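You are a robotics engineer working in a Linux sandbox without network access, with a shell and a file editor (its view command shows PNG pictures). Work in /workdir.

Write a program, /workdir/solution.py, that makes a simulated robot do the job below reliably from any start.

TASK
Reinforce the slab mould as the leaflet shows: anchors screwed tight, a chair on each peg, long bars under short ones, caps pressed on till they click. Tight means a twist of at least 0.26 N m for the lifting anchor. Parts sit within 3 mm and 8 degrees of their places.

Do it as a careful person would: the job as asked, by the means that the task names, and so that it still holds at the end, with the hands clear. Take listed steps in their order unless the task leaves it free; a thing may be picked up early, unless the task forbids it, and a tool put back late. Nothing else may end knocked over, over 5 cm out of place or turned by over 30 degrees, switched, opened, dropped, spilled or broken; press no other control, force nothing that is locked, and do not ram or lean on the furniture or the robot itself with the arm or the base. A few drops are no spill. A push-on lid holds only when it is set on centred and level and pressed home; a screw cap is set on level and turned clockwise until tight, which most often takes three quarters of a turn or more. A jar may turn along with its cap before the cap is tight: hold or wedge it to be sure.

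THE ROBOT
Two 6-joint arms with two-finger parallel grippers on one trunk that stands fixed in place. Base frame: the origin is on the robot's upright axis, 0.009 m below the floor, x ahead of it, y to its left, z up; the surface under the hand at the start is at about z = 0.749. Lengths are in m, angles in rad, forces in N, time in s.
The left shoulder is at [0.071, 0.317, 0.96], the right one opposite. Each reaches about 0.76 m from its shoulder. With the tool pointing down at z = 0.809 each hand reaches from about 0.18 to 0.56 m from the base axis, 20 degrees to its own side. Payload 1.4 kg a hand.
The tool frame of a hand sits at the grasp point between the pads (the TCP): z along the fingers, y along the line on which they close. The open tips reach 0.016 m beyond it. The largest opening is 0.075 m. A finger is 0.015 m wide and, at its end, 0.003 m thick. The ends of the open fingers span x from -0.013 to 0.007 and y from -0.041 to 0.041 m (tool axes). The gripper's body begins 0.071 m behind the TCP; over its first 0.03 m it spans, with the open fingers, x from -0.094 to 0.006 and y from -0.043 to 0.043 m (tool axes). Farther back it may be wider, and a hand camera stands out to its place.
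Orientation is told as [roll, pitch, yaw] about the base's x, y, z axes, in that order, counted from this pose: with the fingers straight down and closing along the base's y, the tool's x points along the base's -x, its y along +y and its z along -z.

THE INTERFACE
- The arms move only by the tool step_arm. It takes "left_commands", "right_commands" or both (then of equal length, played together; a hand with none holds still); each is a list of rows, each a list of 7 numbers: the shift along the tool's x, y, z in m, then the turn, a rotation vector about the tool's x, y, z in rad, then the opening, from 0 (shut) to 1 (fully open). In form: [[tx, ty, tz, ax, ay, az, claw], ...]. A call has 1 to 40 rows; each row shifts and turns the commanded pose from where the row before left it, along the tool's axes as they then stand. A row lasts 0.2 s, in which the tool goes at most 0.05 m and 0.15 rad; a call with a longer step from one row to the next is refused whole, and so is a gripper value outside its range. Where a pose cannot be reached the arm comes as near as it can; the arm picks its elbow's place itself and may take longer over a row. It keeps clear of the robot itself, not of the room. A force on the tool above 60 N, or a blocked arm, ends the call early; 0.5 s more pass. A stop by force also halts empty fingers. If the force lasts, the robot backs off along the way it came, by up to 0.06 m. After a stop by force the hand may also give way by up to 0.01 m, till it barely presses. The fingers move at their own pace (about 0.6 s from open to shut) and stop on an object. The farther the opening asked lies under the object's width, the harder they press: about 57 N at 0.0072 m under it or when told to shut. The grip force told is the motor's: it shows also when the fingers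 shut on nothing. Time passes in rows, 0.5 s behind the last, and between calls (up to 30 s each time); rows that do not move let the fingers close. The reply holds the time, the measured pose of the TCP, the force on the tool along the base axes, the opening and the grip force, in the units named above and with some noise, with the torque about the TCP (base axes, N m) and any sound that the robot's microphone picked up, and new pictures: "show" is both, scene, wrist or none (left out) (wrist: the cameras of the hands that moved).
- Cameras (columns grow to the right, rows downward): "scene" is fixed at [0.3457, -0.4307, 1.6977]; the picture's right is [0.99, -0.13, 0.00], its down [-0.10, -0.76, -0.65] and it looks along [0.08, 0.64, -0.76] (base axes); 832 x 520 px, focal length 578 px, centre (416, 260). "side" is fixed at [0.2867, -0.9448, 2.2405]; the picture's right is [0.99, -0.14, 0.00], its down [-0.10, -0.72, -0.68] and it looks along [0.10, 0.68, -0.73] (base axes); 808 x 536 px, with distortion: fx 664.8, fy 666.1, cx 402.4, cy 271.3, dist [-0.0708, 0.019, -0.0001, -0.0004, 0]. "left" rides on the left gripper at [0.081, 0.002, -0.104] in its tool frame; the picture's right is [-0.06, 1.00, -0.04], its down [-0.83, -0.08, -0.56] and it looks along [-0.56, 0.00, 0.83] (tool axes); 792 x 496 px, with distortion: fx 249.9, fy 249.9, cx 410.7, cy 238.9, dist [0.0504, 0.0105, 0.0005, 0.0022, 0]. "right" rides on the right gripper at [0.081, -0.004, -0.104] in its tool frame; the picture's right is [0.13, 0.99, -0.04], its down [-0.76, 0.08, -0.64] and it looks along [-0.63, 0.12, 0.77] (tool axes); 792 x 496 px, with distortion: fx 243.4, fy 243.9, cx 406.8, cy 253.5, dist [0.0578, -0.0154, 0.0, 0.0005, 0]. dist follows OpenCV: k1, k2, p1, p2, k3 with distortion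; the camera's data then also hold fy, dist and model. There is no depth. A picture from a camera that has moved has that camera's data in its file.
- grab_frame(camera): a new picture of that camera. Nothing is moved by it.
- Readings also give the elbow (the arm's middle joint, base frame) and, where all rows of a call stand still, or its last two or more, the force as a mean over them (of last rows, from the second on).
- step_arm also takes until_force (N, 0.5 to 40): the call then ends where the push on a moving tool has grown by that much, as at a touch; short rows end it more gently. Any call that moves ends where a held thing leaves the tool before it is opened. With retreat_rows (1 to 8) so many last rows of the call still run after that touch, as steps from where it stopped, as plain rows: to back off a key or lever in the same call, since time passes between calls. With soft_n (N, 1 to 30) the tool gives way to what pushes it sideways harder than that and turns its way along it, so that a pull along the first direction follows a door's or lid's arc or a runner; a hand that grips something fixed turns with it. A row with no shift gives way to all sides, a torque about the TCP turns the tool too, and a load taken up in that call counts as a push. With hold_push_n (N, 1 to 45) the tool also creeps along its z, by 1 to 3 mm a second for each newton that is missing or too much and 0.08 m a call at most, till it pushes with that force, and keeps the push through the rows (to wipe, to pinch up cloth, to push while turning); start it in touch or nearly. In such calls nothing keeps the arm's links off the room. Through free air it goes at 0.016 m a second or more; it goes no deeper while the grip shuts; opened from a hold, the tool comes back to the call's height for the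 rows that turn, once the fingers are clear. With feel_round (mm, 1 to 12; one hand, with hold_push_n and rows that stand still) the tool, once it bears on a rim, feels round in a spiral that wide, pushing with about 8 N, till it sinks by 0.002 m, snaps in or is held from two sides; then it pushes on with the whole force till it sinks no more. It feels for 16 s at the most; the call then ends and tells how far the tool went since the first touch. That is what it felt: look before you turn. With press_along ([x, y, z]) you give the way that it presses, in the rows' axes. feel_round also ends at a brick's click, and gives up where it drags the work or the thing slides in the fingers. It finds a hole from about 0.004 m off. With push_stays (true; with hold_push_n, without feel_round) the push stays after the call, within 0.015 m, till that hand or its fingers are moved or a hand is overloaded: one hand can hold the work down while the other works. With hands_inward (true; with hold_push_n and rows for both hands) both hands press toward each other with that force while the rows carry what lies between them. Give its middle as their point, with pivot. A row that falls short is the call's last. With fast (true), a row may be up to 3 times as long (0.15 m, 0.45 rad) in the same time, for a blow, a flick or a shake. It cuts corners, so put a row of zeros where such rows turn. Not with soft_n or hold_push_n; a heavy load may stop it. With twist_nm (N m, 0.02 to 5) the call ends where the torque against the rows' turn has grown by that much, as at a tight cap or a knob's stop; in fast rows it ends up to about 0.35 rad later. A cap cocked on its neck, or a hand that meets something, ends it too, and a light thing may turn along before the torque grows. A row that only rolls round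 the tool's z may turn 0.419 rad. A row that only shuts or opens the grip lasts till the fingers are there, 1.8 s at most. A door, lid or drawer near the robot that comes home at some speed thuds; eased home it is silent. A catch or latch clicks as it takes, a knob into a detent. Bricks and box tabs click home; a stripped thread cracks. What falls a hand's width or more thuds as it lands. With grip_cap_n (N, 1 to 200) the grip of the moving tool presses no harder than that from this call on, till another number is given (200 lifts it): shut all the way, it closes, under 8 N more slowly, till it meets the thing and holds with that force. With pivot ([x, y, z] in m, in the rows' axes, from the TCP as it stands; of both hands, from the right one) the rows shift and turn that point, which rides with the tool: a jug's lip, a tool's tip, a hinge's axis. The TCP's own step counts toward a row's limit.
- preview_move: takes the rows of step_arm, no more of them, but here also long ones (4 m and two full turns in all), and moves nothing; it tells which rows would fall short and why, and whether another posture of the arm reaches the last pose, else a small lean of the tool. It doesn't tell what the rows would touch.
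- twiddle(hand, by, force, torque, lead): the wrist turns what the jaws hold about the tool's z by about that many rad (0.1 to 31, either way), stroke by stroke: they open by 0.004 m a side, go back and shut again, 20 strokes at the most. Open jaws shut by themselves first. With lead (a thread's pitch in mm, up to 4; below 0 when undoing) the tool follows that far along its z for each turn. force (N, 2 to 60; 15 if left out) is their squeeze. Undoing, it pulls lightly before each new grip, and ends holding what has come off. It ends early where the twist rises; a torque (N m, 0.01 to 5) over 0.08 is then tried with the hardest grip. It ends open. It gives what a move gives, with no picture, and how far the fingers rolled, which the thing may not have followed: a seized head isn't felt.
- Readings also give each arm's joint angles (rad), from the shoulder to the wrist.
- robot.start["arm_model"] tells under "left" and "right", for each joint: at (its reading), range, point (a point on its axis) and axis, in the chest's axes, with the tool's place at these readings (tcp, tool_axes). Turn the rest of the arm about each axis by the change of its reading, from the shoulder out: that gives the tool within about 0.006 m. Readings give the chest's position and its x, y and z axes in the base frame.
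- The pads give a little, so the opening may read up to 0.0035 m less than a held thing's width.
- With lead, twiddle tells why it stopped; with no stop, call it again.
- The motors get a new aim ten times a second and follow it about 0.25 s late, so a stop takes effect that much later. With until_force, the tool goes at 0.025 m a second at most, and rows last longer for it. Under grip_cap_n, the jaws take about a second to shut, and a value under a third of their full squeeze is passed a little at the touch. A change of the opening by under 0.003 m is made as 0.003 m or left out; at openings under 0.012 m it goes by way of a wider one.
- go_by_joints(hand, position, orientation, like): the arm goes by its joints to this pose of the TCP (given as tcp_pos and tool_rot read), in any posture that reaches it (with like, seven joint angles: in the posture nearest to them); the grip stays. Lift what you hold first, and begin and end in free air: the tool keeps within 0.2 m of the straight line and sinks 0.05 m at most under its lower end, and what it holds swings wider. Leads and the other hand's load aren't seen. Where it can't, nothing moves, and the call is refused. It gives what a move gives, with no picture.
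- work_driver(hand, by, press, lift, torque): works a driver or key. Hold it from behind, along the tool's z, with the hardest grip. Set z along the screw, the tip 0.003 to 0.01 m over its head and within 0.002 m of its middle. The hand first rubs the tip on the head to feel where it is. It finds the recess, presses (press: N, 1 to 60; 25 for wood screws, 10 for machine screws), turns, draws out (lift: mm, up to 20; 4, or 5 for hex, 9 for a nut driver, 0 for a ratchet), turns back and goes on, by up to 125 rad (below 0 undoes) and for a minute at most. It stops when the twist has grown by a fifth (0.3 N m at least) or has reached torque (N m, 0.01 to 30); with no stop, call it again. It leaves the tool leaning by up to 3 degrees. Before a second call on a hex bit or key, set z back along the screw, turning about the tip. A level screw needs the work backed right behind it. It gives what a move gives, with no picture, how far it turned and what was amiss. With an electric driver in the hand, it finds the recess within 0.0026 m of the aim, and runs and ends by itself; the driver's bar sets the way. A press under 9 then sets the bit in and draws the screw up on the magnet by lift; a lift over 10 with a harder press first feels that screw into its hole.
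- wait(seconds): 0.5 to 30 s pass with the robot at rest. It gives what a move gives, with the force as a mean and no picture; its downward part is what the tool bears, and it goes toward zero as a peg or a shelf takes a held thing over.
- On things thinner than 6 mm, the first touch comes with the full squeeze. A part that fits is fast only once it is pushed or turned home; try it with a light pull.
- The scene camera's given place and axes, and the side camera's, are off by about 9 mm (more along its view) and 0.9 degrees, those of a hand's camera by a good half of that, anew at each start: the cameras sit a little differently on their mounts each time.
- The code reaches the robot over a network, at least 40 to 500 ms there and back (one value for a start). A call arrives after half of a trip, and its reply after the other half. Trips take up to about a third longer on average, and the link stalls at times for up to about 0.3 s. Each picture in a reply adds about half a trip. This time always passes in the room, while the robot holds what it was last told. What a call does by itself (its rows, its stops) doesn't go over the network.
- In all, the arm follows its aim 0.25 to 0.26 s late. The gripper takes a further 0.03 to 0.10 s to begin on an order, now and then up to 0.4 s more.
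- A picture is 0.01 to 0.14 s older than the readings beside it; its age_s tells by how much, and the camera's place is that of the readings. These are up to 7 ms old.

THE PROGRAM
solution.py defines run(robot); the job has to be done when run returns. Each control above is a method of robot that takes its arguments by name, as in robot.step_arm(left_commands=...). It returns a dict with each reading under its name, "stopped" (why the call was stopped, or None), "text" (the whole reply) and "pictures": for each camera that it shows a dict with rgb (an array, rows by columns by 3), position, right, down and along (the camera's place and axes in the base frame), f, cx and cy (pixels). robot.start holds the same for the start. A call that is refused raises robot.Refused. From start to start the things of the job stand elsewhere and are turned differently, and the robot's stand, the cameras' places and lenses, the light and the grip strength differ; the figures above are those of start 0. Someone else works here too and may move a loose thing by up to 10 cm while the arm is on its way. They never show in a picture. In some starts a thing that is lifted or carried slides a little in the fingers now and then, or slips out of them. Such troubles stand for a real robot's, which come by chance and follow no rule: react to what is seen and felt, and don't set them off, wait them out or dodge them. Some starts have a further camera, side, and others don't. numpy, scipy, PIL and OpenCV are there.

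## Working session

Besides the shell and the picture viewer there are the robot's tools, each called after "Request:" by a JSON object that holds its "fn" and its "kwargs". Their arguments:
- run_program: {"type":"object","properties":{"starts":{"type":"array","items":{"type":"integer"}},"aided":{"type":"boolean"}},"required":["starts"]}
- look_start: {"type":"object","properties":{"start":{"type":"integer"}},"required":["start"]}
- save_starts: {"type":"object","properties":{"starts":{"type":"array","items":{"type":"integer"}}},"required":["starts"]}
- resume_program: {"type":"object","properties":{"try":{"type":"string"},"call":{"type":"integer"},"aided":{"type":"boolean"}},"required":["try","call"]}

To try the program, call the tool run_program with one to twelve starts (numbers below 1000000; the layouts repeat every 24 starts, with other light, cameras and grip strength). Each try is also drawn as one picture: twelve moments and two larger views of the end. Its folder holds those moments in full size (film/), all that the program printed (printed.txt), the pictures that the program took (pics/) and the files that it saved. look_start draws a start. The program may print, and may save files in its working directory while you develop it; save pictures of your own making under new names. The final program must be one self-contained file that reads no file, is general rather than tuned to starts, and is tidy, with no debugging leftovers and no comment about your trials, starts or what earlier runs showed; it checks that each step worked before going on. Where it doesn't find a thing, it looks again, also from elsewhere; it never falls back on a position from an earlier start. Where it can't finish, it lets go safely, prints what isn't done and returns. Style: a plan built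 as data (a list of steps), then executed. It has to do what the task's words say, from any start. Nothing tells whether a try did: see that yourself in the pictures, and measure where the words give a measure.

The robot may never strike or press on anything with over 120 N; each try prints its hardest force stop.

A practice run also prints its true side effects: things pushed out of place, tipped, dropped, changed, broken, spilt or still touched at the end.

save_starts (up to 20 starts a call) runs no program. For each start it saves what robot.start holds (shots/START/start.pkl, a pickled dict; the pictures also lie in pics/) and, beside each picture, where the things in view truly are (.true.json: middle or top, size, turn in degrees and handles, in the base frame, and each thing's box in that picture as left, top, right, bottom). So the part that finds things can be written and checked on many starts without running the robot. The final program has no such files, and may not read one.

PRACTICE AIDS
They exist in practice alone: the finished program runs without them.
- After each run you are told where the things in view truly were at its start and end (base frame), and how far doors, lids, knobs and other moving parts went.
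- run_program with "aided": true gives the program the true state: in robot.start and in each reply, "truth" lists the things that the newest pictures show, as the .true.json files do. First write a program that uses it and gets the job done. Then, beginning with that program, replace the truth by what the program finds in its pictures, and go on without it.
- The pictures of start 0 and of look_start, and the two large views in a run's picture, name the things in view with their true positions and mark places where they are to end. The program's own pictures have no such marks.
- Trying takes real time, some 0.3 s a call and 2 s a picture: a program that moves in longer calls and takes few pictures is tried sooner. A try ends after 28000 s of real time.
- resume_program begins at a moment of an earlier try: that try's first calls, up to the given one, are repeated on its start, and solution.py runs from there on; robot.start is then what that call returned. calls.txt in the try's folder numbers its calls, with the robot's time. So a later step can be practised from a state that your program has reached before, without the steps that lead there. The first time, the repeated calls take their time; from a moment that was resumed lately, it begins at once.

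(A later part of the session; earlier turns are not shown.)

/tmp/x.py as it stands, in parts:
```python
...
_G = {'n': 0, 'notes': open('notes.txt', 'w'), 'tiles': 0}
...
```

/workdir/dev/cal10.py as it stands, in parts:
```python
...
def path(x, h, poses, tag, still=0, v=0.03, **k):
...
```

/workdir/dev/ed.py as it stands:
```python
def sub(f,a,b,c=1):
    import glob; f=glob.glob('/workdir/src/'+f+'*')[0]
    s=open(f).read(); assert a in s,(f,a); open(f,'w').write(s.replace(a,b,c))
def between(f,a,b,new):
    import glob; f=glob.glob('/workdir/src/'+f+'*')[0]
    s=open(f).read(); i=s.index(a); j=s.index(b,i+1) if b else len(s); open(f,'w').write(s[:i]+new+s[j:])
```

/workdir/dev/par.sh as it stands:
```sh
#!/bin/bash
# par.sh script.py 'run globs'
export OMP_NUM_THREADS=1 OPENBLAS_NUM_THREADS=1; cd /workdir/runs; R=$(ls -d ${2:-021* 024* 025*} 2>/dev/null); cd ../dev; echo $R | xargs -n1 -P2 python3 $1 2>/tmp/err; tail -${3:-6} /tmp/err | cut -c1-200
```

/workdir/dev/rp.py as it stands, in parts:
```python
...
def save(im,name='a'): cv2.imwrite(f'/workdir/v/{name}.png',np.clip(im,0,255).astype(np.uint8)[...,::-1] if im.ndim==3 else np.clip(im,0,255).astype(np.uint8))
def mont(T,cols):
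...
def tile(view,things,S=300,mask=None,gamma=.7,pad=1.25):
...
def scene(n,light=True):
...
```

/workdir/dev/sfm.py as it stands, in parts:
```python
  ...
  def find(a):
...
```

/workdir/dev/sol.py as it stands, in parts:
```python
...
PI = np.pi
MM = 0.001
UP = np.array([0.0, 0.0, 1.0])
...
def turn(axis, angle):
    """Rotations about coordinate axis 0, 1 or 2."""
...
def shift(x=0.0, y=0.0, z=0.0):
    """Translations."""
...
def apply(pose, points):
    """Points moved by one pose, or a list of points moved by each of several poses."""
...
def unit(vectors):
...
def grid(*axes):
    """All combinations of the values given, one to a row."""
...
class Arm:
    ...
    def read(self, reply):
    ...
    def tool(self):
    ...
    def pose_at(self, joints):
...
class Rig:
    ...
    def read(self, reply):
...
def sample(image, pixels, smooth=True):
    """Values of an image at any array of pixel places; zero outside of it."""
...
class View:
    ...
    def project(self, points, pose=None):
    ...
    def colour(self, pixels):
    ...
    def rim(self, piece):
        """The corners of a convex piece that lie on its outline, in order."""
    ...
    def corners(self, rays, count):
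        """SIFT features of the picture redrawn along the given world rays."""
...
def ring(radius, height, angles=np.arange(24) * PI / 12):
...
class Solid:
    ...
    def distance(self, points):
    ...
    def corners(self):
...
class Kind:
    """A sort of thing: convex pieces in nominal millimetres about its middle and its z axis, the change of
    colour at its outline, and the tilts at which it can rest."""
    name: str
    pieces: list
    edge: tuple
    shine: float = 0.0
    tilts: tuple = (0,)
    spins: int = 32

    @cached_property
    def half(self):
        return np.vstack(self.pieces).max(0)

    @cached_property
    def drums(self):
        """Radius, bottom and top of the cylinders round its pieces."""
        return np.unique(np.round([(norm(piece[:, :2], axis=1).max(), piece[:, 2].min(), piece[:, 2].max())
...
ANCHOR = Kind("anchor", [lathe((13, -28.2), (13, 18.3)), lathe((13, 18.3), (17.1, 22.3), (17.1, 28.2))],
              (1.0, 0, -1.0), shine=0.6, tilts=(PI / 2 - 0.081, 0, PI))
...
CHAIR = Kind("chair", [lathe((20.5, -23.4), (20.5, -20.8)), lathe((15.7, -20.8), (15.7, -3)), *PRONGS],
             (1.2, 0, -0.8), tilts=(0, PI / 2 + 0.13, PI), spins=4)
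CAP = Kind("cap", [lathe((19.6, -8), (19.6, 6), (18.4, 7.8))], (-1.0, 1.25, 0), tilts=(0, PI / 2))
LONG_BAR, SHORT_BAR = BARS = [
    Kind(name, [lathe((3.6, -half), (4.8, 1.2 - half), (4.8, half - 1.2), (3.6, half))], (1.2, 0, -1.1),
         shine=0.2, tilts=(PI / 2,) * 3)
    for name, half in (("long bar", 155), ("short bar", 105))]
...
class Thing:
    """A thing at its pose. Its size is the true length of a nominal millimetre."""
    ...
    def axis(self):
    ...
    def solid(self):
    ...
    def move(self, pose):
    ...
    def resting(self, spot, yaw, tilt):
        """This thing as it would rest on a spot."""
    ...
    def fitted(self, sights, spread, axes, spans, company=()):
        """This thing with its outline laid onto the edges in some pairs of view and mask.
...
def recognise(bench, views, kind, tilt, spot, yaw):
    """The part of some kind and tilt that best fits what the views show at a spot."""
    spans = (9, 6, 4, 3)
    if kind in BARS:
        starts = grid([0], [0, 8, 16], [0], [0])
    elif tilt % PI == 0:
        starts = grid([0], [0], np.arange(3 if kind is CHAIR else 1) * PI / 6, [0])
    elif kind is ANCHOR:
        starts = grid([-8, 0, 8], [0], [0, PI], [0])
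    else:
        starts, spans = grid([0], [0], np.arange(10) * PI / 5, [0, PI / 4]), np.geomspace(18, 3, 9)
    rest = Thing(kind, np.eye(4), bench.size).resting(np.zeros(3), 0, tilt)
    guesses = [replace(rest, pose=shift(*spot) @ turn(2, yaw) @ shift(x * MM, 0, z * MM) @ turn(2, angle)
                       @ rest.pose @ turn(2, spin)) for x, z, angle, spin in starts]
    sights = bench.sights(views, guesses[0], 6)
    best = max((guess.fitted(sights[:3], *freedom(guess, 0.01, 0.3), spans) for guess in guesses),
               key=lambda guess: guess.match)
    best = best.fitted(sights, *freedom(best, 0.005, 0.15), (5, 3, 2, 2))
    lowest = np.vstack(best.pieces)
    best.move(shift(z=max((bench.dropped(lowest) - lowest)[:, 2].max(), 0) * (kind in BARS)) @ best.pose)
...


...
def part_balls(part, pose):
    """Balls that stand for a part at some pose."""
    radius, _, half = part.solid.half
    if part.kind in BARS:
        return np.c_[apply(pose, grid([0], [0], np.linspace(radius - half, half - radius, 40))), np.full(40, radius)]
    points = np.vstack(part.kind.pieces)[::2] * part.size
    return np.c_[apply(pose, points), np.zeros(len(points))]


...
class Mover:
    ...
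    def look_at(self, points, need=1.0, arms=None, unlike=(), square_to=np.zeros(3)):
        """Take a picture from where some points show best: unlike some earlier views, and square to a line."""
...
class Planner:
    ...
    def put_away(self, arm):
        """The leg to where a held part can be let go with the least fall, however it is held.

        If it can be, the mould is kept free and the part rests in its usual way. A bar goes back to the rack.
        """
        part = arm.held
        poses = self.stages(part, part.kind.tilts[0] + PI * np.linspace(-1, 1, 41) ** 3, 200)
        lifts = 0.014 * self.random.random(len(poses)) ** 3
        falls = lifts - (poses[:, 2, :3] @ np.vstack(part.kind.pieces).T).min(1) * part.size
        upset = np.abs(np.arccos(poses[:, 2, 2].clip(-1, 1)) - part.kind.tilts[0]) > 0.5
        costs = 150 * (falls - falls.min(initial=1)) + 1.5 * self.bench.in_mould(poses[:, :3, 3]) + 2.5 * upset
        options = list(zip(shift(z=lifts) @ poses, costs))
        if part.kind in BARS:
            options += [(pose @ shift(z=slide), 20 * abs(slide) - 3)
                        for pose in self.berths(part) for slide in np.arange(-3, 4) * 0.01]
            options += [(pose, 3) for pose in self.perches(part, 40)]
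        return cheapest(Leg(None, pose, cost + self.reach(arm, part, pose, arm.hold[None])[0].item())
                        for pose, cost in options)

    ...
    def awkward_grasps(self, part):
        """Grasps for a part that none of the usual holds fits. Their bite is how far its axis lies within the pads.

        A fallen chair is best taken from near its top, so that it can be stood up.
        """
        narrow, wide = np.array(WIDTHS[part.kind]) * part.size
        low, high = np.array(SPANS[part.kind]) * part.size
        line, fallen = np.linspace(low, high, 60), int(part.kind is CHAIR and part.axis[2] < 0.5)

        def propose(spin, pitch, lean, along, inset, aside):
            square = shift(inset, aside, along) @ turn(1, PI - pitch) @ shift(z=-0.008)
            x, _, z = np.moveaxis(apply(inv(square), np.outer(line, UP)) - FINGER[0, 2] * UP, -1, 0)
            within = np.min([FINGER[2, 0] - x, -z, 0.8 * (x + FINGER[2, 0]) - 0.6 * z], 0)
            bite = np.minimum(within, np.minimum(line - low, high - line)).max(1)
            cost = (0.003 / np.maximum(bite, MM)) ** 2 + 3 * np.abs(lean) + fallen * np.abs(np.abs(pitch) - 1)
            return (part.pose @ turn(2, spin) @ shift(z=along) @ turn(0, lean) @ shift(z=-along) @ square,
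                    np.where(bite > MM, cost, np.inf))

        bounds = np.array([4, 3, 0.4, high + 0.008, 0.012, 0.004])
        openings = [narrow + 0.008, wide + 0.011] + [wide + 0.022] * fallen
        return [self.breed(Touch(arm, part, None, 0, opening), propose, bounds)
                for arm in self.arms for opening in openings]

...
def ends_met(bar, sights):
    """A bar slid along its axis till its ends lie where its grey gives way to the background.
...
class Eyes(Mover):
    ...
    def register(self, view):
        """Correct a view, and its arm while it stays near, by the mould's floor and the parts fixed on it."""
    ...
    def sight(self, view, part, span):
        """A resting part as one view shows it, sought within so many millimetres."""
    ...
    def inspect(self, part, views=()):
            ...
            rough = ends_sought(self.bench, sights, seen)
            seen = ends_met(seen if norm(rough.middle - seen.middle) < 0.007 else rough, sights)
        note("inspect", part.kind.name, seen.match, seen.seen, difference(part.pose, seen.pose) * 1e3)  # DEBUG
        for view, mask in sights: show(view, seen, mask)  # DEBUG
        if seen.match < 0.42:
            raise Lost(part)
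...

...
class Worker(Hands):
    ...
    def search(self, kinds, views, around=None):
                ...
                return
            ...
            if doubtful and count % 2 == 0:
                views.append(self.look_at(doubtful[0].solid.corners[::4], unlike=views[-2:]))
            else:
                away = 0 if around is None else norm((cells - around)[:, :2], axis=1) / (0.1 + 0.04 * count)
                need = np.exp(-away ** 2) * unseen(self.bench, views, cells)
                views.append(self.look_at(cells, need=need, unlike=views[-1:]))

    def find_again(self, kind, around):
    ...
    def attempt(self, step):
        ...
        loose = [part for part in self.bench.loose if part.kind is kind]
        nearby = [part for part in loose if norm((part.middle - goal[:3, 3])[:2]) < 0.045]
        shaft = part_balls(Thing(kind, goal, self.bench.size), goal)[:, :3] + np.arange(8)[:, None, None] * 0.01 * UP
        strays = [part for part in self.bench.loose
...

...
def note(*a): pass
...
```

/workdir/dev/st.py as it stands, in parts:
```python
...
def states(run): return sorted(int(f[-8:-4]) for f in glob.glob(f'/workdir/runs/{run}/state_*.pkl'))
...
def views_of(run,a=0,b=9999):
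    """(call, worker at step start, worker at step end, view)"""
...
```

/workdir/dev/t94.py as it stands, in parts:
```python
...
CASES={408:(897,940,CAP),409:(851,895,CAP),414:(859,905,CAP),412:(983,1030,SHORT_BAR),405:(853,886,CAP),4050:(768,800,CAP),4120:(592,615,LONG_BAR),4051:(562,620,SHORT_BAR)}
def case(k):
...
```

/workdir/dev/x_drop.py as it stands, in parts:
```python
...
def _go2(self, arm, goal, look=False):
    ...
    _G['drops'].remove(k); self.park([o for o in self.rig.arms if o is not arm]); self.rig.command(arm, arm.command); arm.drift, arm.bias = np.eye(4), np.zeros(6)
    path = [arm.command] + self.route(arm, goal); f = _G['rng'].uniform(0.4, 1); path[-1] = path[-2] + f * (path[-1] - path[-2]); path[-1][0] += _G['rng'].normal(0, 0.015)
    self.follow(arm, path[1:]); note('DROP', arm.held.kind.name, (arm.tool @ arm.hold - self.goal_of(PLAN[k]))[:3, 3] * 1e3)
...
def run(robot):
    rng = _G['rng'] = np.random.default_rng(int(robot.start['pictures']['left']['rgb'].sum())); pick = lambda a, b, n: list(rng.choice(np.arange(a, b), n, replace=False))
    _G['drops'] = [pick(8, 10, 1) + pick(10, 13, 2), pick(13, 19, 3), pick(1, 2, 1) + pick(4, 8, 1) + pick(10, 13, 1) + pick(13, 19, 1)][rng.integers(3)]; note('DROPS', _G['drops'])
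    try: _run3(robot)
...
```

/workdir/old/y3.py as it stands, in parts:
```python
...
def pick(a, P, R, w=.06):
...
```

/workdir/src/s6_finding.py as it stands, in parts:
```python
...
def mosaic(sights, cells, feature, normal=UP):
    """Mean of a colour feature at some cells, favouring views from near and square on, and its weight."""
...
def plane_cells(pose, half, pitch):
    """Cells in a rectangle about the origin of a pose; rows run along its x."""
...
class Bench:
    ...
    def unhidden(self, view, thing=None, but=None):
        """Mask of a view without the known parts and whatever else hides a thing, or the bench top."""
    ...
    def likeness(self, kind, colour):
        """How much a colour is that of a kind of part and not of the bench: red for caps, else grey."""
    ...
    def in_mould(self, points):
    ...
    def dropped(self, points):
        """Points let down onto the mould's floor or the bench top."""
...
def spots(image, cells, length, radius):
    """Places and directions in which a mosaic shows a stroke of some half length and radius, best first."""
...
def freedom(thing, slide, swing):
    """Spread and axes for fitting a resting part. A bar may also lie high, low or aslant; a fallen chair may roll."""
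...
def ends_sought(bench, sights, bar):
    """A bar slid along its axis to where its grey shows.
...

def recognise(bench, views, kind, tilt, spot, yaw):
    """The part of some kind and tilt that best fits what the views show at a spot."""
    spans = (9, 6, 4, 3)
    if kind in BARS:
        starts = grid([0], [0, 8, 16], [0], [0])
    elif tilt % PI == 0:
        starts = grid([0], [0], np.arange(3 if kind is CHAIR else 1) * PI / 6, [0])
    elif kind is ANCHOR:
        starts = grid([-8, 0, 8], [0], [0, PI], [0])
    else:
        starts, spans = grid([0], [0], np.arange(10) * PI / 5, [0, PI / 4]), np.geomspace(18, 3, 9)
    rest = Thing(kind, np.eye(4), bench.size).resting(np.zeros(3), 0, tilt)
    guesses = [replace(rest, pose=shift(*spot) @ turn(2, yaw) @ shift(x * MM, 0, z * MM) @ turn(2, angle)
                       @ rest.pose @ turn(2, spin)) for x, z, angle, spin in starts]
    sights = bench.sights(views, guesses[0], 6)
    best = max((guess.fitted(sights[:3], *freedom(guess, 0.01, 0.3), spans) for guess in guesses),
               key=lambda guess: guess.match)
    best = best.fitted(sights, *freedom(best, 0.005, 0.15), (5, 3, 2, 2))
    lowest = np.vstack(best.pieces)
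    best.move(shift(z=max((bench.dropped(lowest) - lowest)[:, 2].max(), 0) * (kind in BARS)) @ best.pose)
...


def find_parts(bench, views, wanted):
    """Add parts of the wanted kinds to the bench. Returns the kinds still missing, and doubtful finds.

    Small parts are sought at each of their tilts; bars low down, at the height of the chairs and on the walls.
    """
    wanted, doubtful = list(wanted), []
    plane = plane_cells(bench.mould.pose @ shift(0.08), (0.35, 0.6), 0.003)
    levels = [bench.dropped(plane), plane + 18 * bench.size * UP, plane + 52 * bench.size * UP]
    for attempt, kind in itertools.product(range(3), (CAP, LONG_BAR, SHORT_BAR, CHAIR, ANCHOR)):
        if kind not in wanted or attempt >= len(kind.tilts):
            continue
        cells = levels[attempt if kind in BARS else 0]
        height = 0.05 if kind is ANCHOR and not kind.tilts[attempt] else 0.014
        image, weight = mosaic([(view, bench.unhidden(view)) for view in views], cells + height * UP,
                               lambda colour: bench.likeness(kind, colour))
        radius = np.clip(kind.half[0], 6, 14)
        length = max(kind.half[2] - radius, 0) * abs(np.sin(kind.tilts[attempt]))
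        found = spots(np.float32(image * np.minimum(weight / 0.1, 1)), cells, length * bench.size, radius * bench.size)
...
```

```bash
cd /workdir/dev && python3 - <<'E'
from ed import *
between('s6','def recognise(',None,'''def recognise(bench, views, kind, tilt, spot, yaw):
    """The part of some kind and tilt that best fits what the views show at a spot. In the mould it may be propped."""
    spans, slopes = (9, 6, 4, 3), np.arange(-2, 3) * 0.14 if bench.in_mould(spot) else [0]
    if kind in BARS:
        starts = grid([0], [0, 8, 16], [0], slopes, [0])
    elif tilt % PI == 0:
        starts = grid([0], [0], np.arange(3 if kind is CHAIR else 1) * PI / 6, [0], [0])
    elif kind is ANCHOR:
        starts = grid([-8, 0, 8], [0], [0, PI], [0], [0])
    else:
        starts, spans = grid([0], [0], np.arange(10) * PI / 5, [0], [0, PI / 4]), np.geomspace(18, 3, 9)
    rest = Thing(kind, np.eye(4), bench.size).resting(np.zeros(3), 0, tilt)
    guesses = [replace(rest, pose=shift(*spot) @ turn(2, yaw) @ shift(x * MM, 0, z * MM) @ turn(2, angle)
                       @ turn(1, slope) @ rest.pose @ turn(2, spin)) for x, z, angle, slope, spin in starts]
    sights = bench.sights(views, guesses[len(guesses) // 6], 6)
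    best = max((guess.fitted(sights[:3], *freedom(guess, 0.01, 0.3), spans) for guess in guesses),
               key=lambda guess: guess.match)
    best = best.fitted(sights, *freedom(best, 0.005, 0.15), (5, 3, 2, 2))
    if bench.in_mould(spot) and len(sights) >= 3:
        propped = best.fitted(sights, np.repeat([0.008, 0.25, 0], [3, 3, 1]), np.eye(3), np.geomspace(12, 2, 9))
        best = propped if propped.match > best.match + 0.1 else best
    lowest = np.vstack(best.pieces)
    best.move(shift(z=max((bench.dropped(lowest) - lowest)[:, 2].max(), 0) * (kind in BARS)) @ best.pose)
    return ends_sought(bench, sights, best) if kind in BARS and sights else best


def find_parts(bench, views, wanted):
    """Add parts of the wanted kinds to the bench. Returns the kinds still missing, and doubtful finds.

    They are sought low down at each of their tilts, and then at the height of each thing that may prop them.
    """
    wanted, doubtful = list(wanted), []
    plane = plane_cells(bench.mould.pose @ shift(0.08), (0.35, 0.6), 0.003)
    for attempt, kind in itertools.product(range(4), (CAP, LONG_BAR, SHORT_BAR, CHAIR, ANCHOR)):
        ways = ([(tilt, bench.dropped(plane)) for tilt in kind.tilts]
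                + [(kind.tilts[0], plane + prop * bench.size * UP) for prop in kind.props])
        if kind not in wanted or attempt >= len(ways):
            continue
        tilt, cells = ways[attempt]
        height = 0.05 if kind is ANCHOR and not tilt else 0.014
        image, weight = mosaic([(view, bench.unhidden(view)) for view in views], cells + height * UP,
                               lambda colour: bench.likeness(kind, colour))
        radius = np.clip(kind.half[0], 6, 14)
        length = max(kind.half[2] - radius, 0) * abs(np.sin(tilt))
        found = spots(np.float32(image * np.minimum(weight / 0.1, 1)), cells, length * bench.size, radius * bench.size)
        found = [(score, recognise(bench, views, kind, tilt, spot, yaw))
                 for score, spot, yaw in itertools.islice(found, min(len(wanted), 2 * wanted.count(kind)) + 6)]
        for score, part in sorted(found, key=lambda find: -find[0] / 2 - find[1].match):
            if any(np.median(other.solid.distance(part.spine)) < 3 * MM for other in bench.parts):
                continue
            if part.match < 0.5 or part.match + score < 1.0 or part.seen < 120:
                doubtful.append(part)
            elif kind in wanted:
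                bench.parts.append(part)
                wanted.remove(kind)
    return wanted, sorted(doubtful, key=lambda part: -part.match)

''')
sub('s5','''    colour at its outline, and the tilts at which it can rest."""''','''    colour at its outline, the tilts at which it can rest, and the heights in the mould at which it may be propped."""''')
sub('s5','''    tilts: tuple = (0,)
''','''    tilts: tuple = (0,)
    props: tuple = ()
''')
sub('s5','tilts=(PI / 2,) * 3)','tilts=(PI / 2,), props=(20, 38, 56))')
sub('s5','(-1.0, 1.25, 0), tilts=(0, PI / 2))','(-1.0, 1.25, 0), tilts=(0, PI / 2, PI), props=(44,))')
E
tail -c 200 ../src/s6_finding.py | od -c | tail -3; head -c 60 ../src/s7_moving.py | od -c | head -2; grep -n "def slopes" ../src/*; cd .. && ./build.sh && cd dev && cat > t96.py <<'E'
from t94 import *
T=[]
def prof(b,views,p):
    S=b.sights(views,p,6,p); out=[]
    for v,m in S:
        f=np.sign((v.eye-p.middle)@p.axis); c=abs(unit(v.eye-p.middle)@p.axis)
        P=np.array([apply(p.pose,ring(r,8*f)*p.size) for r in (2,5,8,11,13,15,17,18.5)]); px=v.project(P); ok=sample(m,px,False)>0
        if ok.mean()<.8 or c<.5: continue
        r=v.colour(px)[...,0]; top=np.quantile(r,.9); out.append('%+d c%.1f d%.2f q.15 %.2f q.3 %.2f'%(f,c,norm(v.eye-p.middle),np.quantile(r[:5],.15)/top,np.quantile(r[:5],.3)/top))
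        im=sample(v.rgb,v.project(apply(p.pose,plane_cells(shift(z=8*f),(26,26),.5)*p.size))); cv2.putText(im,'%.2f'%(np.quantile(r[:5],.25)/top),(0,10),0,.4,(0,255,255)); T.append(im)
    return out
for k in CASES:
    w,V,kind,goal=case(k); b=w.bench
    for n in range(3,len(V)+1):
        t=time.time(); left,d=find_parts(b,V[:n],[kind])
        if not left: break
    p=d[0] if left else b.parts[-1]; print(k,n,'%.1fs'%(time.time()-t),'found' if not left else 'NOT','%.2f'%p.match,np.round(apply(inv(b.mould.pose),p.middle)/b.size),np.round(p.axis@b.mould.pose[:3,:3],2))
    if kind is CAP:
        prof(b,V,p); T+=[np.zeros((105,105,3))]
        for q in [q for q in b.loose if q.kind is CAP and q is not p][:2]: prof(b,V,q)
        T+=[np.zeros((105,105,3))]*(-len(T)%13)
save(mont(T,13))
E
python3 t96.py
```

```text
0000260   b   d   a       p   a   r   t   :       -   p   a   r   t   .
0000300   m   a   t   c   h   )  \n  \n
0000310
0000000   #       -   -   -   -   -   -   -   -   -   -   -   -   -   -
0000020   -   -   -   -   -   -   -   -   -   -   -   -   -   -   -   -
../src/s1_geometry.py:96:def slopes(function, x):
408 3 0.3s found 0.60 [  28. -237.  -13.] [ 0. -0.  1.]
409 3 3.6s found 0.80 [ -45. -114.   50.] [ 0.07 -0.11  0.99]
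414 3 0.3s found 0.72 [ 28. -37.  10.] [0.03 0.   1.  ]
412 3 3.0s found 0.61 [-11. 102.  45.] [ 0.98  0.13 -0.15]
405 5 1.1s found 0.78 [ 36. -63.  20.] [ 1.    0.03 -0.  ]
4050 5 0.3s found 0.79 [-178. -462.  -13.] [0. 0. 1.]
4120 3 1.6s found 0.77 [-20.  -1.  17.] [-0.02  1.   -0.07]
4051 4 5.1s found 0.83 [ -54. -143.   67.] [-0.89  0.46 -0.  ]
```

View /workdir/v/a.png

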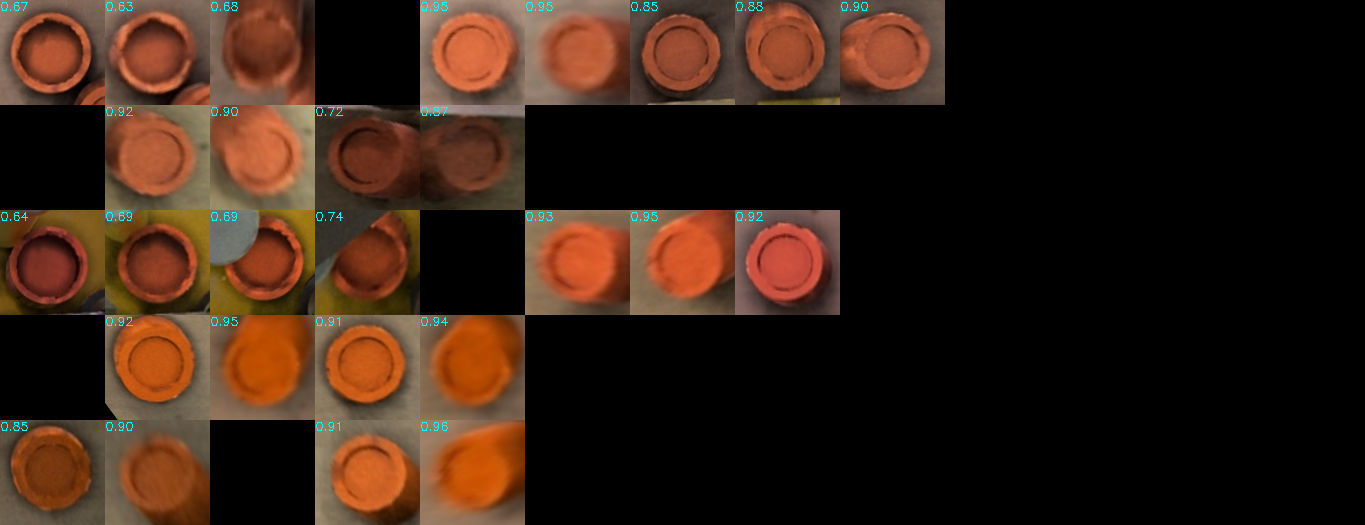

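```bash
cd /workdir/dev && cat > t97.py <<'E'
from t94 import *
def feat(S,p):
    out=[]
    for v,m in S:
        c=unit(v.eye-p.middle)@p.axis; f=np.sign(c)
        px=v.project(apply(p.pose,np.array([ring(r,8*f) for r in (13.5,14.5,17,18)])*p.size)); ok=(sample(m,px,False)>0).all(0)
        if ok.sum()<14 or abs(c)<.5: continue
        r=v.colour(px)[:,ok,0]; ratio=r[:2].sum(0)/r[2:].sum(0)
        out.append((f,abs(c),v.focus/norm(v.eye-p.middle)/1e3,np.median(ratio),np.quantile(ratio,.3)))
    return np.array(out).reshape(-1,5)
if sys.argv[1]=='c':
  for k in (408,414,405,409):
    w,V,kind,goal=case(k); b=w.bench; left,d=find_parts(b,V[:7],[kind]); p=b.parts[-1]; print(k,p.match); print(feat(b.sights(V,p,6,p),p).round(2))
else:
  A=[];B=[]
  for n in range(240,264):
    rig,b,views,truth=scene(n,False)
    for p in b.parts:
        if p.kind is CAP:
            F=feat(b.sights(views,p,6,p),p); A.append(F); B.append([len(F),*(F[:,3:].mean(0) if len(F) else [1,1])])
  A=np.vstack(A); print(np.quantile(A,[0,.01,.1,.5,.9],axis=0).round(2)); print(np.quantile(B,[0,.01,.1,.5,.9],axis=0).round(2))
E
python3 t97.py c & python3 t97.py s > /tmp/o; wait; cat /tmp/o
```

```text
408 0.6147272706821564
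[[1.   0.99 1.21 0.48 0.36]
 [1.   0.95 0.78 0.59 0.53]
 [1.   0.67 0.88 0.76 0.56]
 [1.   0.53 0.7  0.93 0.84]]
414 0.8245233864480755
[[-1.    0.55  1.5   0.98  0.96]]
405 0.7409302573663772
[[1.   0.96 1.41 0.86 0.79]
 [1.   0.84 1.19 1.05 0.93]
 [1.   0.96 0.82 0.93 0.92]]
409 0.7123026338873512
[[1.   0.87 1.41 0.99 0.92]
 [1.   0.69 1.55 1.04 0.98]
 [1.   0.89 1.28 0.95 0.88]
 [1.   0.7  0.75 1.18 1.01]]
[[1.   0.5  0.35 0.75 0.65]
 [1.   0.52 0.37 0.84 0.76]
 [1.   0.62 0.48 0.9  0.84]
 [1.   0.83 0.63 0.97 0.93]
 [1.   0.96 0.82 1.05 1.01]]
[[2.   0.89 0.84]
 [3.   0.89 0.85]
 [4.   0.93 0.88]
 [6.   0.98 0.93]
 [6.   1.01 0.97]]
```

```bash
cd /workdir/dev && cat > t98.py <<'E'
from t94 import *
w,V,kind,goal=case(414); b=w.bench; T=[]
for n in (3,4,5,6,7,9):
    left,d=find_parts(b,V[:n],[kind]); p=d[0] if left else b.parts.pop(); print(n,left and 'no',round(p.match,2),np.round(apply(inv(b.mould.pose),p.middle)/b.size),p.axis.round(2))
    if n in(3,7): T+=[tile(v,[p],200,m,pad=1.6) for v,m in b.sights(V[:n],p,6)]; T+=[np.zeros((200,200,3))]*(-len(T)%6)
save(mont(T,6))
E
python3 t98.py
```

```text
3 [] 0.72 [ 28. -37.  10.] [0.03 0.   1.  ]
4 [] 0.74 [ 28. -37.  11.] [ 0.07 -0.    1.  ]
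5 [] 0.61 [ 28. -37.  11.] [0.08 0.01 1.  ]
6 no 0.49 [ 28. -37.   8.] [-0. -0. -1.]
7 no 0.49 [ 28. -37.   8.] [-0. -0. -1.]
9 [] 0.55 [ 28. -37.  11.] [0.09 0.02 1.  ]
```

View /workdir/v/a.png

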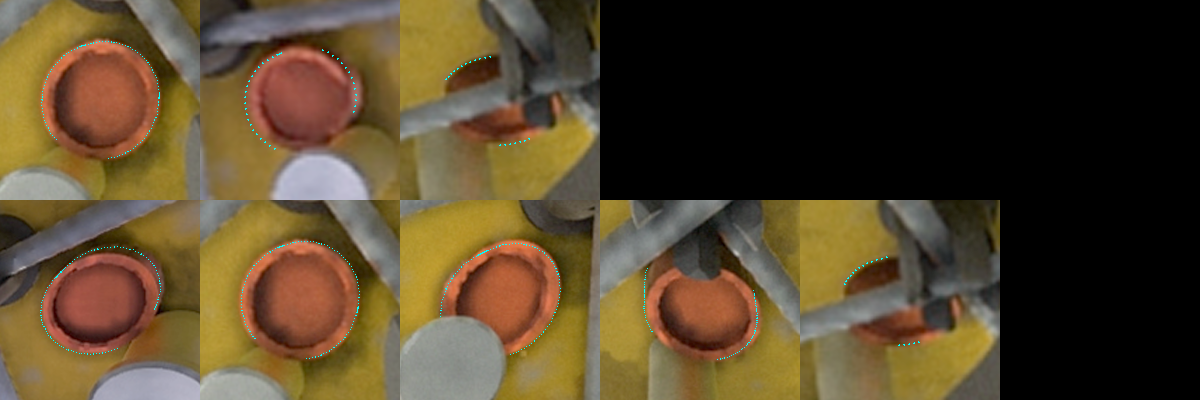

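```bash
cd /workdir/dev && python3 - <<'E'
from ed import *
sub('s6','def recognise(','''def faced(sights, cap):
    """A cap, turned over if the views speak for that. Unlike its top, its hollow is dark just inside the rim."""
    votes = 0.02 * cap.axis[2] ** 2
    for view, mask in sights:
        facing = unit(view.eye - cap.middle) @ cap.axis
        pose = cap.fitted([(view, mask)], np.repeat([0.003, 0], [3, 4]), np.eye(3), (5, 3, 2)).pose
        rings = np.array([ring(radius, 8 * np.sign(facing)) for radius in (14, 17.5)])
        pixels = view.project(apply(pose, rings * cap.size))
        clear = sample(mask, pixels, False).all(0)
        if clear.mean() > 0.5:
            inner, outer = view.colour(pixels)[:, clear, 0] + 1
            note("face", facing, norm(view.eye - cap.middle), float(np.quantile(inner / outer, 0.4)))  # DEBUG
            votes += facing ** 7 * (min(np.quantile(inner / outer, 0.4), 0.9) - 0.74) * 0.3 / norm(view.eye - cap.middle)
    return cap if votes >= 0 else replace(cap, pose=cap.pose @ turn(0, PI))


def recognise(''')
sub('s6','''    spans, slopes = (9, 6, 4, 3), np.arange(-2, 3) * 0.14 if bench.in_mould(spot) else [0]
    if kind in BARS:
        starts = grid([0], [0, 8, 16], [0], slopes, [0])
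''','''    spans = (9, 6, 4, 3)
    if kind in BARS:
        starts = grid([0], [0, 8, 16], [0], [0, -0.14, 0.14, -0.28, 0.28] if bench.in_mould(spot) else [0], [0])
''')
sub('s6','guesses[len(guesses) // 6]','guesses[0]')
sub('s6','''    lowest = np.vstack(best.pieces)
    best.move(shift(z=max((bench.dropped(lowest) - lowest)[:, 2].max(), 0) * (kind in BARS)) @ best.pose)
    return ends_sought(bench, sights, best) if kind in BARS and sights else best
''','''    if kind in BARS and sights:
        points = np.vstack(best.pieces)
        best.move(shift(z=max((bench.dropped(points) - points)[:, 2].max(), 0)) @ best.pose)
        return ends_sought(bench, sights, best)
    return faced(sights, best) if kind is CAP else best
''')
sub('s6','''key=lambda part: -part.match)

''','''key=lambda part: -part.match)


''')
sub('s8b','''        if part.kind in BARS:
            seen = ends_met(seen, sights)
        note("sight"''','''        if part.kind in BARS:
            seen = ends_met(seen, sights)
        elif part.kind is CAP:
            seen = faced(sights, seen)
        note("sight"''')
sub('s8b','''< 0.007 else rough, sights)
''','''< 0.007 else rough, sights)
        elif part.kind is CAP:
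            seen = faced(sights, seen)
''')
sub('s9','''                views.append(self.look_at(doubtful[0].solid.corners[::4], unlike=views[-2:]))
''','''                view = self.look_at(doubtful[0].solid.corners[::4], unlike=views[-2:])
''')
sub('s9','''                views.append(self.look_at(cells, need=need, unlike=views[-1:]))
''','''                view = self.look_at(cells, need=need, unlike=views[-1:])
            views.append(self.register(view))
''')
E
cd .. && ./build.sh && cd dev && cat > t99.py <<'E'
from st import *
run=sys.argv[1]; S=states(run); N=[l.split() for l in open(f'../runs/{run}/notes.txt')]; calls={int(l[0]) for l in N if l[1:3]==['sight','cap']}; out=[]; last=[None]
def nt(*a):
    if a[0]=='face': last[0]=a[1:]
sol.note=nt
if calls:
  for i,w,nx,v in views_of(run,min(calls),max(calls)):
    if i not in calls: continue
    p=min([q for q in w.bench.loose if q.kind is CAP],key=lambda q:norm(q.middle-v.tool[:3,3]))
    if norm(p.middle-v.tool[:3,3])>.09: continue
    last[0]=None; s=w.sight(v,p,12)
    if s.match>.5 and last[0]: out.append('%.2f@%.1f%s'%(last[0][2],last[0][0],'!' if s.axis@p.axis<0 else ''))
print(run[-3:],*out)
E
./par.sh t99.py '042* 044* 040*' | cut -c1-150
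```

```text
360 0.90@0.9 0.92@0.9 0.94@0.6 0.96@0.4
361 0.93@0.7 0.85@1.0 0.88@1.0 0.95@0.6
364 0.92@1.0 0.85@0.9 0.83@0.9 0.96@0.6 0.90@0.9 0.83@0.9 0.92@0.7 0.93@0.6
365 0.93@0.9 0.82@0.9 0.92@0.7 0.91@0.6 0.94@0.7 0.69@-0.4
368 0.89@0.8 0.90@0.9 0.94@0.6 0.86@0.9 0.94@0.7 0.91@0.6 0.96@0.5
371 0.92@0.9 0.85@0.9 0.94@0.5 0.89@0.7 0.84@0.9
393 0.91@0.9 0.87@0.9 0.89@0.9 0.85@1.0 0.82@0.9 0.95@0.7 0.96@0.6 0.99@0.4
394 0.84@1.0 0.73@0.9 0.87@0.9 0.92@0.5 0.84@1.0 0.82@0.9
378 0.98@0.6 0.84@0.9 0.96@0.7 0.95@0.6 0.88@0.4 0.97@0.7 0.88@0.9 0.97@0.6 0.93@0.3
395 0.89@0.9 0.86@0.9 1.00@0.6 0.92@0.7 0.88@0.9 0.91@0.8 0.83@1.0 0.84@1.0
397
396 0.95@0.8 0.85@0.9 0.98@0.6 0.85@0.9 0.90@0.8 0.93@0.6 0.81@1.0
398 0.91@0.7 0.94@0.5 0.89@0.9 0.98@0.5 0.84@0.9 0.80@0.9 0.88@0.9
399 0.90@0.9 0.84@0.9 0.87@0.9 0.84@1.0 0.98@0.5 0.96@0.3 0.84@0.9
400 0.92@0.7 0.87@0.5 0.93@0.6 0.84@0.9 0.95@0.7 0.89@0.5 0.95@0.8 0.90@0.8
357 0.84@1.0 0.84@1.0 0.92@0.6 0.93@0.4 0.83@0.9 0.81@0.9 0.89@0.9 0.97@0.6 0.94@0.5
314 0.99@0.6 1.00@0.3 1.00@0.6 0.94@0.8 1.00@0.5 0.91@0.9 0.98@0.6 0.99@0.5 0.95@0.2
397 0.84@0.9 0.85@0.9 0.88@0.8 0.88@0.9 0.97@0.7 0.91@0.7 0.95@0.5 0.98@0.5 0.95@0.3
401 0.92@0.7 0.91@0.6 0.93@0.8 0.88@0.9 0.90@0.7 0.88@0.9 0.90@0.9
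402 0.87@0.9 0.95@0.7 0.88@0.9 0.99@0.7 0.92@0.5 0.95@0.3 0.97@0.5
404 0.92@0.7 0.96@0.7 0.89@1.0 0.93@0.7 0.85@0.9 0.92@0.5 0.95@0.2
403 0.80@0.9 0.92@0.6 0.96@0.5 0.96@0.2 0.91@0.9
```

```bash
cd /workdir/dev && cat > t100.py <<'E'
from st import *
def profile(v,m,p):
    pose=p.fitted([(v,m)],np.repeat([0.003,0],[3,4]),np.eye(3),(5,3,2)).pose; f=np.sign((v.eye-p.middle)@p.axis)
    px=v.project(apply(pose,np.array([ring(r,8*f) for r in range(9,20)])*p.size)); ok=(sample(m,px,False)>0).all(0)
    if ok.mean()<.4: return ''
    r=v.colour(px)[:,ok,0]+1; return ' '.join('%.2f'%x for x in np.quantile(r/r[8:10].mean(0),.4,axis=1))+' @%.2f'%(unit(v.eye-p.middle)@p.axis)
for run,a,z in (('052_start408',897,990),('052_start414',859,1064),('052_start409',851,1050),('042_start394',600,900)):
    N=[l for l in open(f'../runs/{run}/notes.txt')]; pos={}; cur=None
    for l in N:
        s=l.split()
        if s[1] in('LEG','ODD','PUSH') and '[' in l and 'None' not in l: cur=np.array(l.split('[')[1].split(']')[0].split(),float)
        if s[1:3]==['sight','cap'] and cur is not None: pos[int(s[0])]=cur; cur=None
    for i,w,nx,v in views_of(run,a,z):
        if i in pos:
            p=min([q for q in w.bench.loose if q.kind is CAP] or [Thing(CAP,np.eye(4),w.bench.size)],key=lambda q:norm(q.middle-pos[i])); p.move(shift(*pos[i])); s=w.sight(w.register(v),p,12)
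            print(run[-3:],i,'%.2f'%s.match,profile(v,w.bench.unhidden(v,p,p),s))
E
python3 t100.py
```

```text
408 905 0.77 
408 949 0.56 0.73 0.62 0.54 0.46 0.35 0.35 0.59 0.74 0.89 1.06 0.99 @-0.92
414 898 0.00 
414 939 0.76 0.96 0.92 0.89 0.84 0.72 0.87 0.99 1.00 0.99 0.99 0.76 @0.93
414 971 0.72 0.97 0.98 0.96 0.88 0.82 0.91 1.02 1.03 1.02 0.95 0.76 @0.72
414 999 0.83 0.97 0.96 0.93 0.87 0.83 0.92 1.05 1.04 1.03 0.95 0.67 @0.74
414 1033 0.88 0.99 0.98 0.96 0.89 0.77 0.86 1.01 1.01 1.01 0.98 0.65 @0.92
414 1054 0.66 0.79 0.70 0.62 0.55 0.46 0.42 0.58 0.69 0.93 1.03 0.94 @-0.94
409 892 0.83 0.99 0.95 0.91 0.85 0.79 0.95 1.01 1.02 1.01 0.96 0.83 @0.55
409 932 0.68 0.92 0.92 0.86 0.78 0.76 0.87 1.00 1.04 1.02 0.97 0.70 @0.83
409 955 0.71 0.94 0.91 0.84 0.75 0.68 0.85 1.03 1.03 1.03 0.94 0.70 @0.79
409 977 0.81 0.96 0.93 0.92 0.86 0.69 0.88 1.02 1.02 1.01 0.97 0.71 @0.88
409 995 0.80 0.95 0.93 0.91 0.88 0.78 0.76 1.02 1.03 1.01 0.97 0.73 @0.89
409 1012 0.84 0.99 0.94 0.93 0.87 0.70 0.81 1.01 1.02 1.00 0.97 0.68 @0.97
394 622 0.79 0.97 0.94 0.92 0.85 0.81 0.85 0.97 1.01 1.01 0.98 0.73 @0.97
394 651 0.79 0.98 0.97 0.96 0.90 0.82 0.87 0.98 1.01 1.01 0.97 0.80 @0.91
394 672 0.82 0.87 0.85 0.83 0.81 0.83 0.91 0.97 0.99 0.99 0.99 0.98 @0.54
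394 710 0.78 0.79 0.77 0.77 0.77 0.76 0.84 0.94 0.99 0.99 0.99 0.88 @0.98
394 731 0.72 0.91 0.90 0.86 0.79 0.78 0.84 0.95 1.01 1.00 0.97 0.82 @0.91
394 756 0.66 0.78 0.78 0.78 0.78 0.75 0.80 0.90 0.94 0.98 1.00 0.88 @0.98
394 853 0.00 
394 888 0.75 
```

```bash
cd /workdir/dev && python3 - <<'E'
from ed import *
sub('s6','(14, 17.5)','(14.7, 17.5)')
sub('s6','''            note("face", facing, norm(view.eye - cap.middle), float(np.quantile(inner / outer, 0.4)))  # DEBUG
            votes += facing ** 7 * (min(np.quantile(inner / outer, 0.4), 0.9) - 0.74) * 0.3 / norm(view.eye - cap.middle)
''','''            shade = min(np.quantile(inner / outer, 0.4), 0.9)
            note("face", facing, norm(view.eye - cap.middle), float(shade)) if shade < 0.8 and abs(facing) > 0.7 and cap.match > 0.5 else None  # DEBUG
            votes += facing ** 7 * (shade - 0.73) * 0.3 / norm(view.eye - cap.middle)
''')
E
cat fake.py f.sh
```

```text
# kinematic dry run of the whole job on a surveyed scene; perception and physics are stubbed
from rp import *
import copy, traceback
def dry(n, verbose=False, first=0):
    rig,b,views,truth=scene(n); S=dict(calls=0,looks=0,turn=0,out=[],worst=(1,''))
    for p in b.parts:
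        if p.kind in BARS: p.move(shift(z=max(0,b.height+5*b.size-p.middle[2]))@p.pose)
    for a in rig.arms: a.held=None; a.drift=np.eye(4); a.torque=np.zeros(3); a.force=np.zeros(3); a.command=a.motors=a.links=PARKED[a.name].copy(); a.lens.hand
    def play(paths,pace=1,rest=0,look=False,**o):
        S['calls']+=1; V=[]
        for a,path in paths.items():
            assert np.isfinite(np.array(path)).all() and len(path), path
            a.rows_along(path,pace); before=a.tool
            a.motors=a.links=np.array(path[-1],float); a.gap=a.opening; a.torque=np.zeros(3)
            if 'twist_nm' in o:
                S['turn']+=(heading(before[:3,1])-heading(a.tool[:3,1]))%(2*PI)
                if S['turn']>23: a.torque=np.array([0,0,.6]); S['turn']=0
            if a.opening<.003:
                if a.held: a.gap=WIDTHS[a.held.kind][0]*b.size
                else:
                    near=[p for p in b.parts if p.solid.distance(apply(a.tool,grid([-.015,-.007,0,.004],[0],[0,.007,.0125]))).min()<0.0 and not S.get('shut')]
                    if near: a.gap=WIDTHS[min(near,key=lambda p:norm(p.middle-a.tool[:3,3])*(p.kind not in BARS)).kind][0]*b.size
                    elif S.get('shut') and any(p.kind is CAP and p.solid.distance(apply(a.tool,[0,0,.016]))<0 for p in b.parts): rig.clicked=True
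            S['shut']=a.opening<.003
            room=b.clearance(a.tool[None],hand_balls(a,a.gap,a.gap),a.held or w.chosen)[0]
            if room<S['worst'][0]: S['worst']=(round(float(room),4),' '.join([(a.held or w.chosen).kind.name]+[f.name for f in traceback.extract_stack()[-5:-2]]))
            if look:
                S['looks']+=1; v=copy.copy(a.lens); v.joints=a.links; v.place(np.zeros(6)); V.append(v)
        return None,V
    rig.clicked=False; sol.ends_met=lambda b,s: b; rig.play=play; rig.command=lambda a,j: setattr(a,'command',j)
    Thing.fitted=lambda s,*a,**k: replace(s,match=.9,seen=300)
    Bench.unhidden=lambda *a,**k: 1; Eyes.register=lambda s,v: v; Hands.aim=lambda s,a,j,*r,**k: j
    def note(*a):
        if verbose and a[0] not in ('servo','sight','hold','take','inspect','seat','stroke','SITS','press','SNAPPED'): print(*a)
        if a[0]=='TROUBLE': S['out'].append('<%s>'%a[1])
        if a[0]=='LEG': S['out'].append(a[1][0]+'%.0f'%a[2] if a[2]<99 else '')
        if a[0] in('ODD','PUSH','ASIDE','AWAY','SHOVE'): S['out'].append(a[0]+'%.1f'%a[1])
    ro=Mover.roomiest
    def roomiest(s,arm,paths):
        try: return ro(s,arm,paths)
        except Trouble:
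            if verbose: print('NOWAY',[(f.name,f.lineno) for f in traceback.extract_stack()[-5:-1]],len(paths),min([s.shortfall(arm,p) for p in paths],default=0),paths and paths[0][0],arm.links)
            pickle.dump((arm.name,paths,[(p.kind.name,p.pose) for p in b.parts],arm.held and b.parts.index(arm.held),arm.hold,arm.gap,arm.opening),open(f'/tmp/noway{n}.pkl','wb')); raise
    Mover.roomiest=roomiest
    sol.note=note; w=Worker(rig,b); t=time.time(); last=None
    for step in PLAN:
        S['out'].append(' '+(step.kind.name[:2].upper()+' ')*(step.kind is not last)); last=step.kind; k=len(S['out'])
        try:
            if step.kind.name[:2].upper() not in os.environ.get('ONLY','ANCHLOSHCA'): raise Trouble()
            w.do(step)
        except Trouble as e:
            S['out'][k:]=S['out'][k:k+7]+['FAIL']*(len(S['out'])>k); p=[p for p in b.parts if p.kind is step.kind and p not in b.fixed]
            for a in rig.arms: a.held=None; a.command=a.motors=a.links=PARKED[a.name].copy()
            if p: p[0].move(w.goal_of(step)); b.fixed.append(p[0]); w.done[step]=p[0]
    print(n,''.join(S['out']),'| calls',S['calls'],'looks',S['looks'],S['worst'],round(time.time()-t),'s',flush=True)
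    return w
if __name__=='__main__':
    sol.ATTEMPTS=10; Worker.search=lambda s,*a: s.chosen not in s.bench.parts and s.bench.parts.append(s.chosen)
    dry(sys.argv[1][-3:],len(sys.argv)>2)
#!/bin/bash
# f.sh 242:AN 260:CH ...
export OMP_NUM_THREADS=1 OPENBLAS_NUM_THREADS=1; cd /workdir/dev
echo $@ | xargs -n1 -P2 bash -c 'ONLY=${0#*:} python3 fake.py ${0%:*} $V 2>&1' | tr -s ' ' | cut -c1-330
```

```bash
cd /workdir/dev && python3 - <<'E'
from ed import *
sub('s8a','''        upset = np.abs(np.arccos(poses[:, 2, 2].clip(-1, 1)) - part.kind.tilts[0]) > 0.5
        costs = 150 * (falls - falls.min(initial=1)) + 1.5 * self.bench.in_mould(poses[:, :3, 3]) + 2.5 * upset
''','''        upset = np.abs(np.arccos(poses[:, 2, 2].clip(-1, 1)) - part.kind.tilts[0])
        costs = (150 * (falls - falls.min(initial=1)) + 1.5 * self.bench.in_mould(poses[:, :3, 3])
                 + 2.5 * (upset > 0.5) + 4 * (upset > 1.8))
''')
sub('s8a','''A fallen chair is best taken''','''A fallen chair or cap is best taken''')
sub('s8a','int(part.kind is CHAIR and part.axis[2] < 0.5)','int(part.kind in (CHAIR, CAP) and part.axis[2] < 0.5)')
s=open('fake.py').read()
s=s.replace("sol.ends_met=lambda b,s: b;","sol.ends_met=lambda b,s: b; sol.ends_sought=lambda B,s,b: b; sol.faced=lambda s,c: c;")
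s=s.replace("    for a in rig.arms: a.held=None; a.drift","    for p in [p for p in b.parts if p.kind is CAP][:int(os.environ.get('FLIP',0))]: p.move(p.pose@turn(0,PI))\n    for a in rig.arms: a.held=None; a.drift")
open('fake.py','w').write(s)
E
cd .. && ./build.sh && FLIP=2 dev/f.sh 246:CA 241:CA 250:CA 255:CA
```

```text
246 AN CH LO SH CA l2 l2 l2 r3 r6r3 r7r5 | calls 184 looks 45 (0.0037, 'cap advance seat servo') 40 s
241 AN CH LO SH CA r2 r2 r3 ODD2.1r5r3 ODD2.1r5r3 PUSH2.3ODD1.2r2 | calls 197 looks 45 (-0.0034, 'cap set_down let_go grip') 115 s
255 AN CH LO SH CA l2 l2 ODD1.0l3 l6l4r3 l7r4r3 PUSH1.2l2 | calls 225 looks 54 (0.0039, 'cap advance seat servo') 109 s
250 AN CH LO SH CA r2 r2 PUSH1.1r5l2 ODD2.1AWAY7.0ODD2.2AWAY5.8r4r3 ODD2.1AWAY5.2r4r3 PUSH2.9ODD2.0r3l2 | calls 287 looks 71 (-0.0002, 'cap set_down let_go grip') 275 s
```

```bash
cd /workdir/dev && python3 - <<'E'
from ed import *
sub('s9','''        nearby = [part for part in loose if norm((part.middle - goal[:3, 3])[:2]) < 0.045]
''','''        nearby = sorted((part for part in loose if self.bench.in_mould(part.middle)),
                        key=lambda part: norm(part.middle - goal[:3, 3]))[:1]
''')
s=open('x_drop.py').read()
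s=s.replace("f = _G['rng'].uniform(0.4, 1);","f = max(_G['rng'].uniform(0.4, 1), 1 - 0.04 / norm((arm.pose_at(path[-1]) - arm.pose_at(path[-2]))[:3, 3]));")
s=s.replace("[pick(8, 10, 1) + pick(10, 13, 2), pick(13, 19, 3), pick(1, 2, 1) + pick(4, 8, 1) + pick(10, 13, 1) + pick(13, 19, 1)][rng.integers(3)]","pick(8, 10, 1) + pick(10, 13, 1) + pick(13, 19, 1)").replace("normal(0, 0.015)","normal(0, 0.02)").replace("> 230","> 300")
open('x_drop.py','w').write(s)
E
cd .. && ./build.sh dev/x_drop.py && dev/f.sh 244:LOSH 246:ANCH && awk 'length>120 && !/# DEBUG/' src/s*.py
```

```text
244 AN CH LO l5r3 l4r2 SH l4r1 l4r1 l5r2 CA | calls 208 looks 75 (0.0044, 'long bar seat settle servo') 17 s
246 AN r5l1 r5l3l1 CH l2 r2 r3l2 r2 r2 r3l1 LO SH CA | calls 294 looks 68 (-0.0001, 'anchor grasp settle servo') 23 s
```

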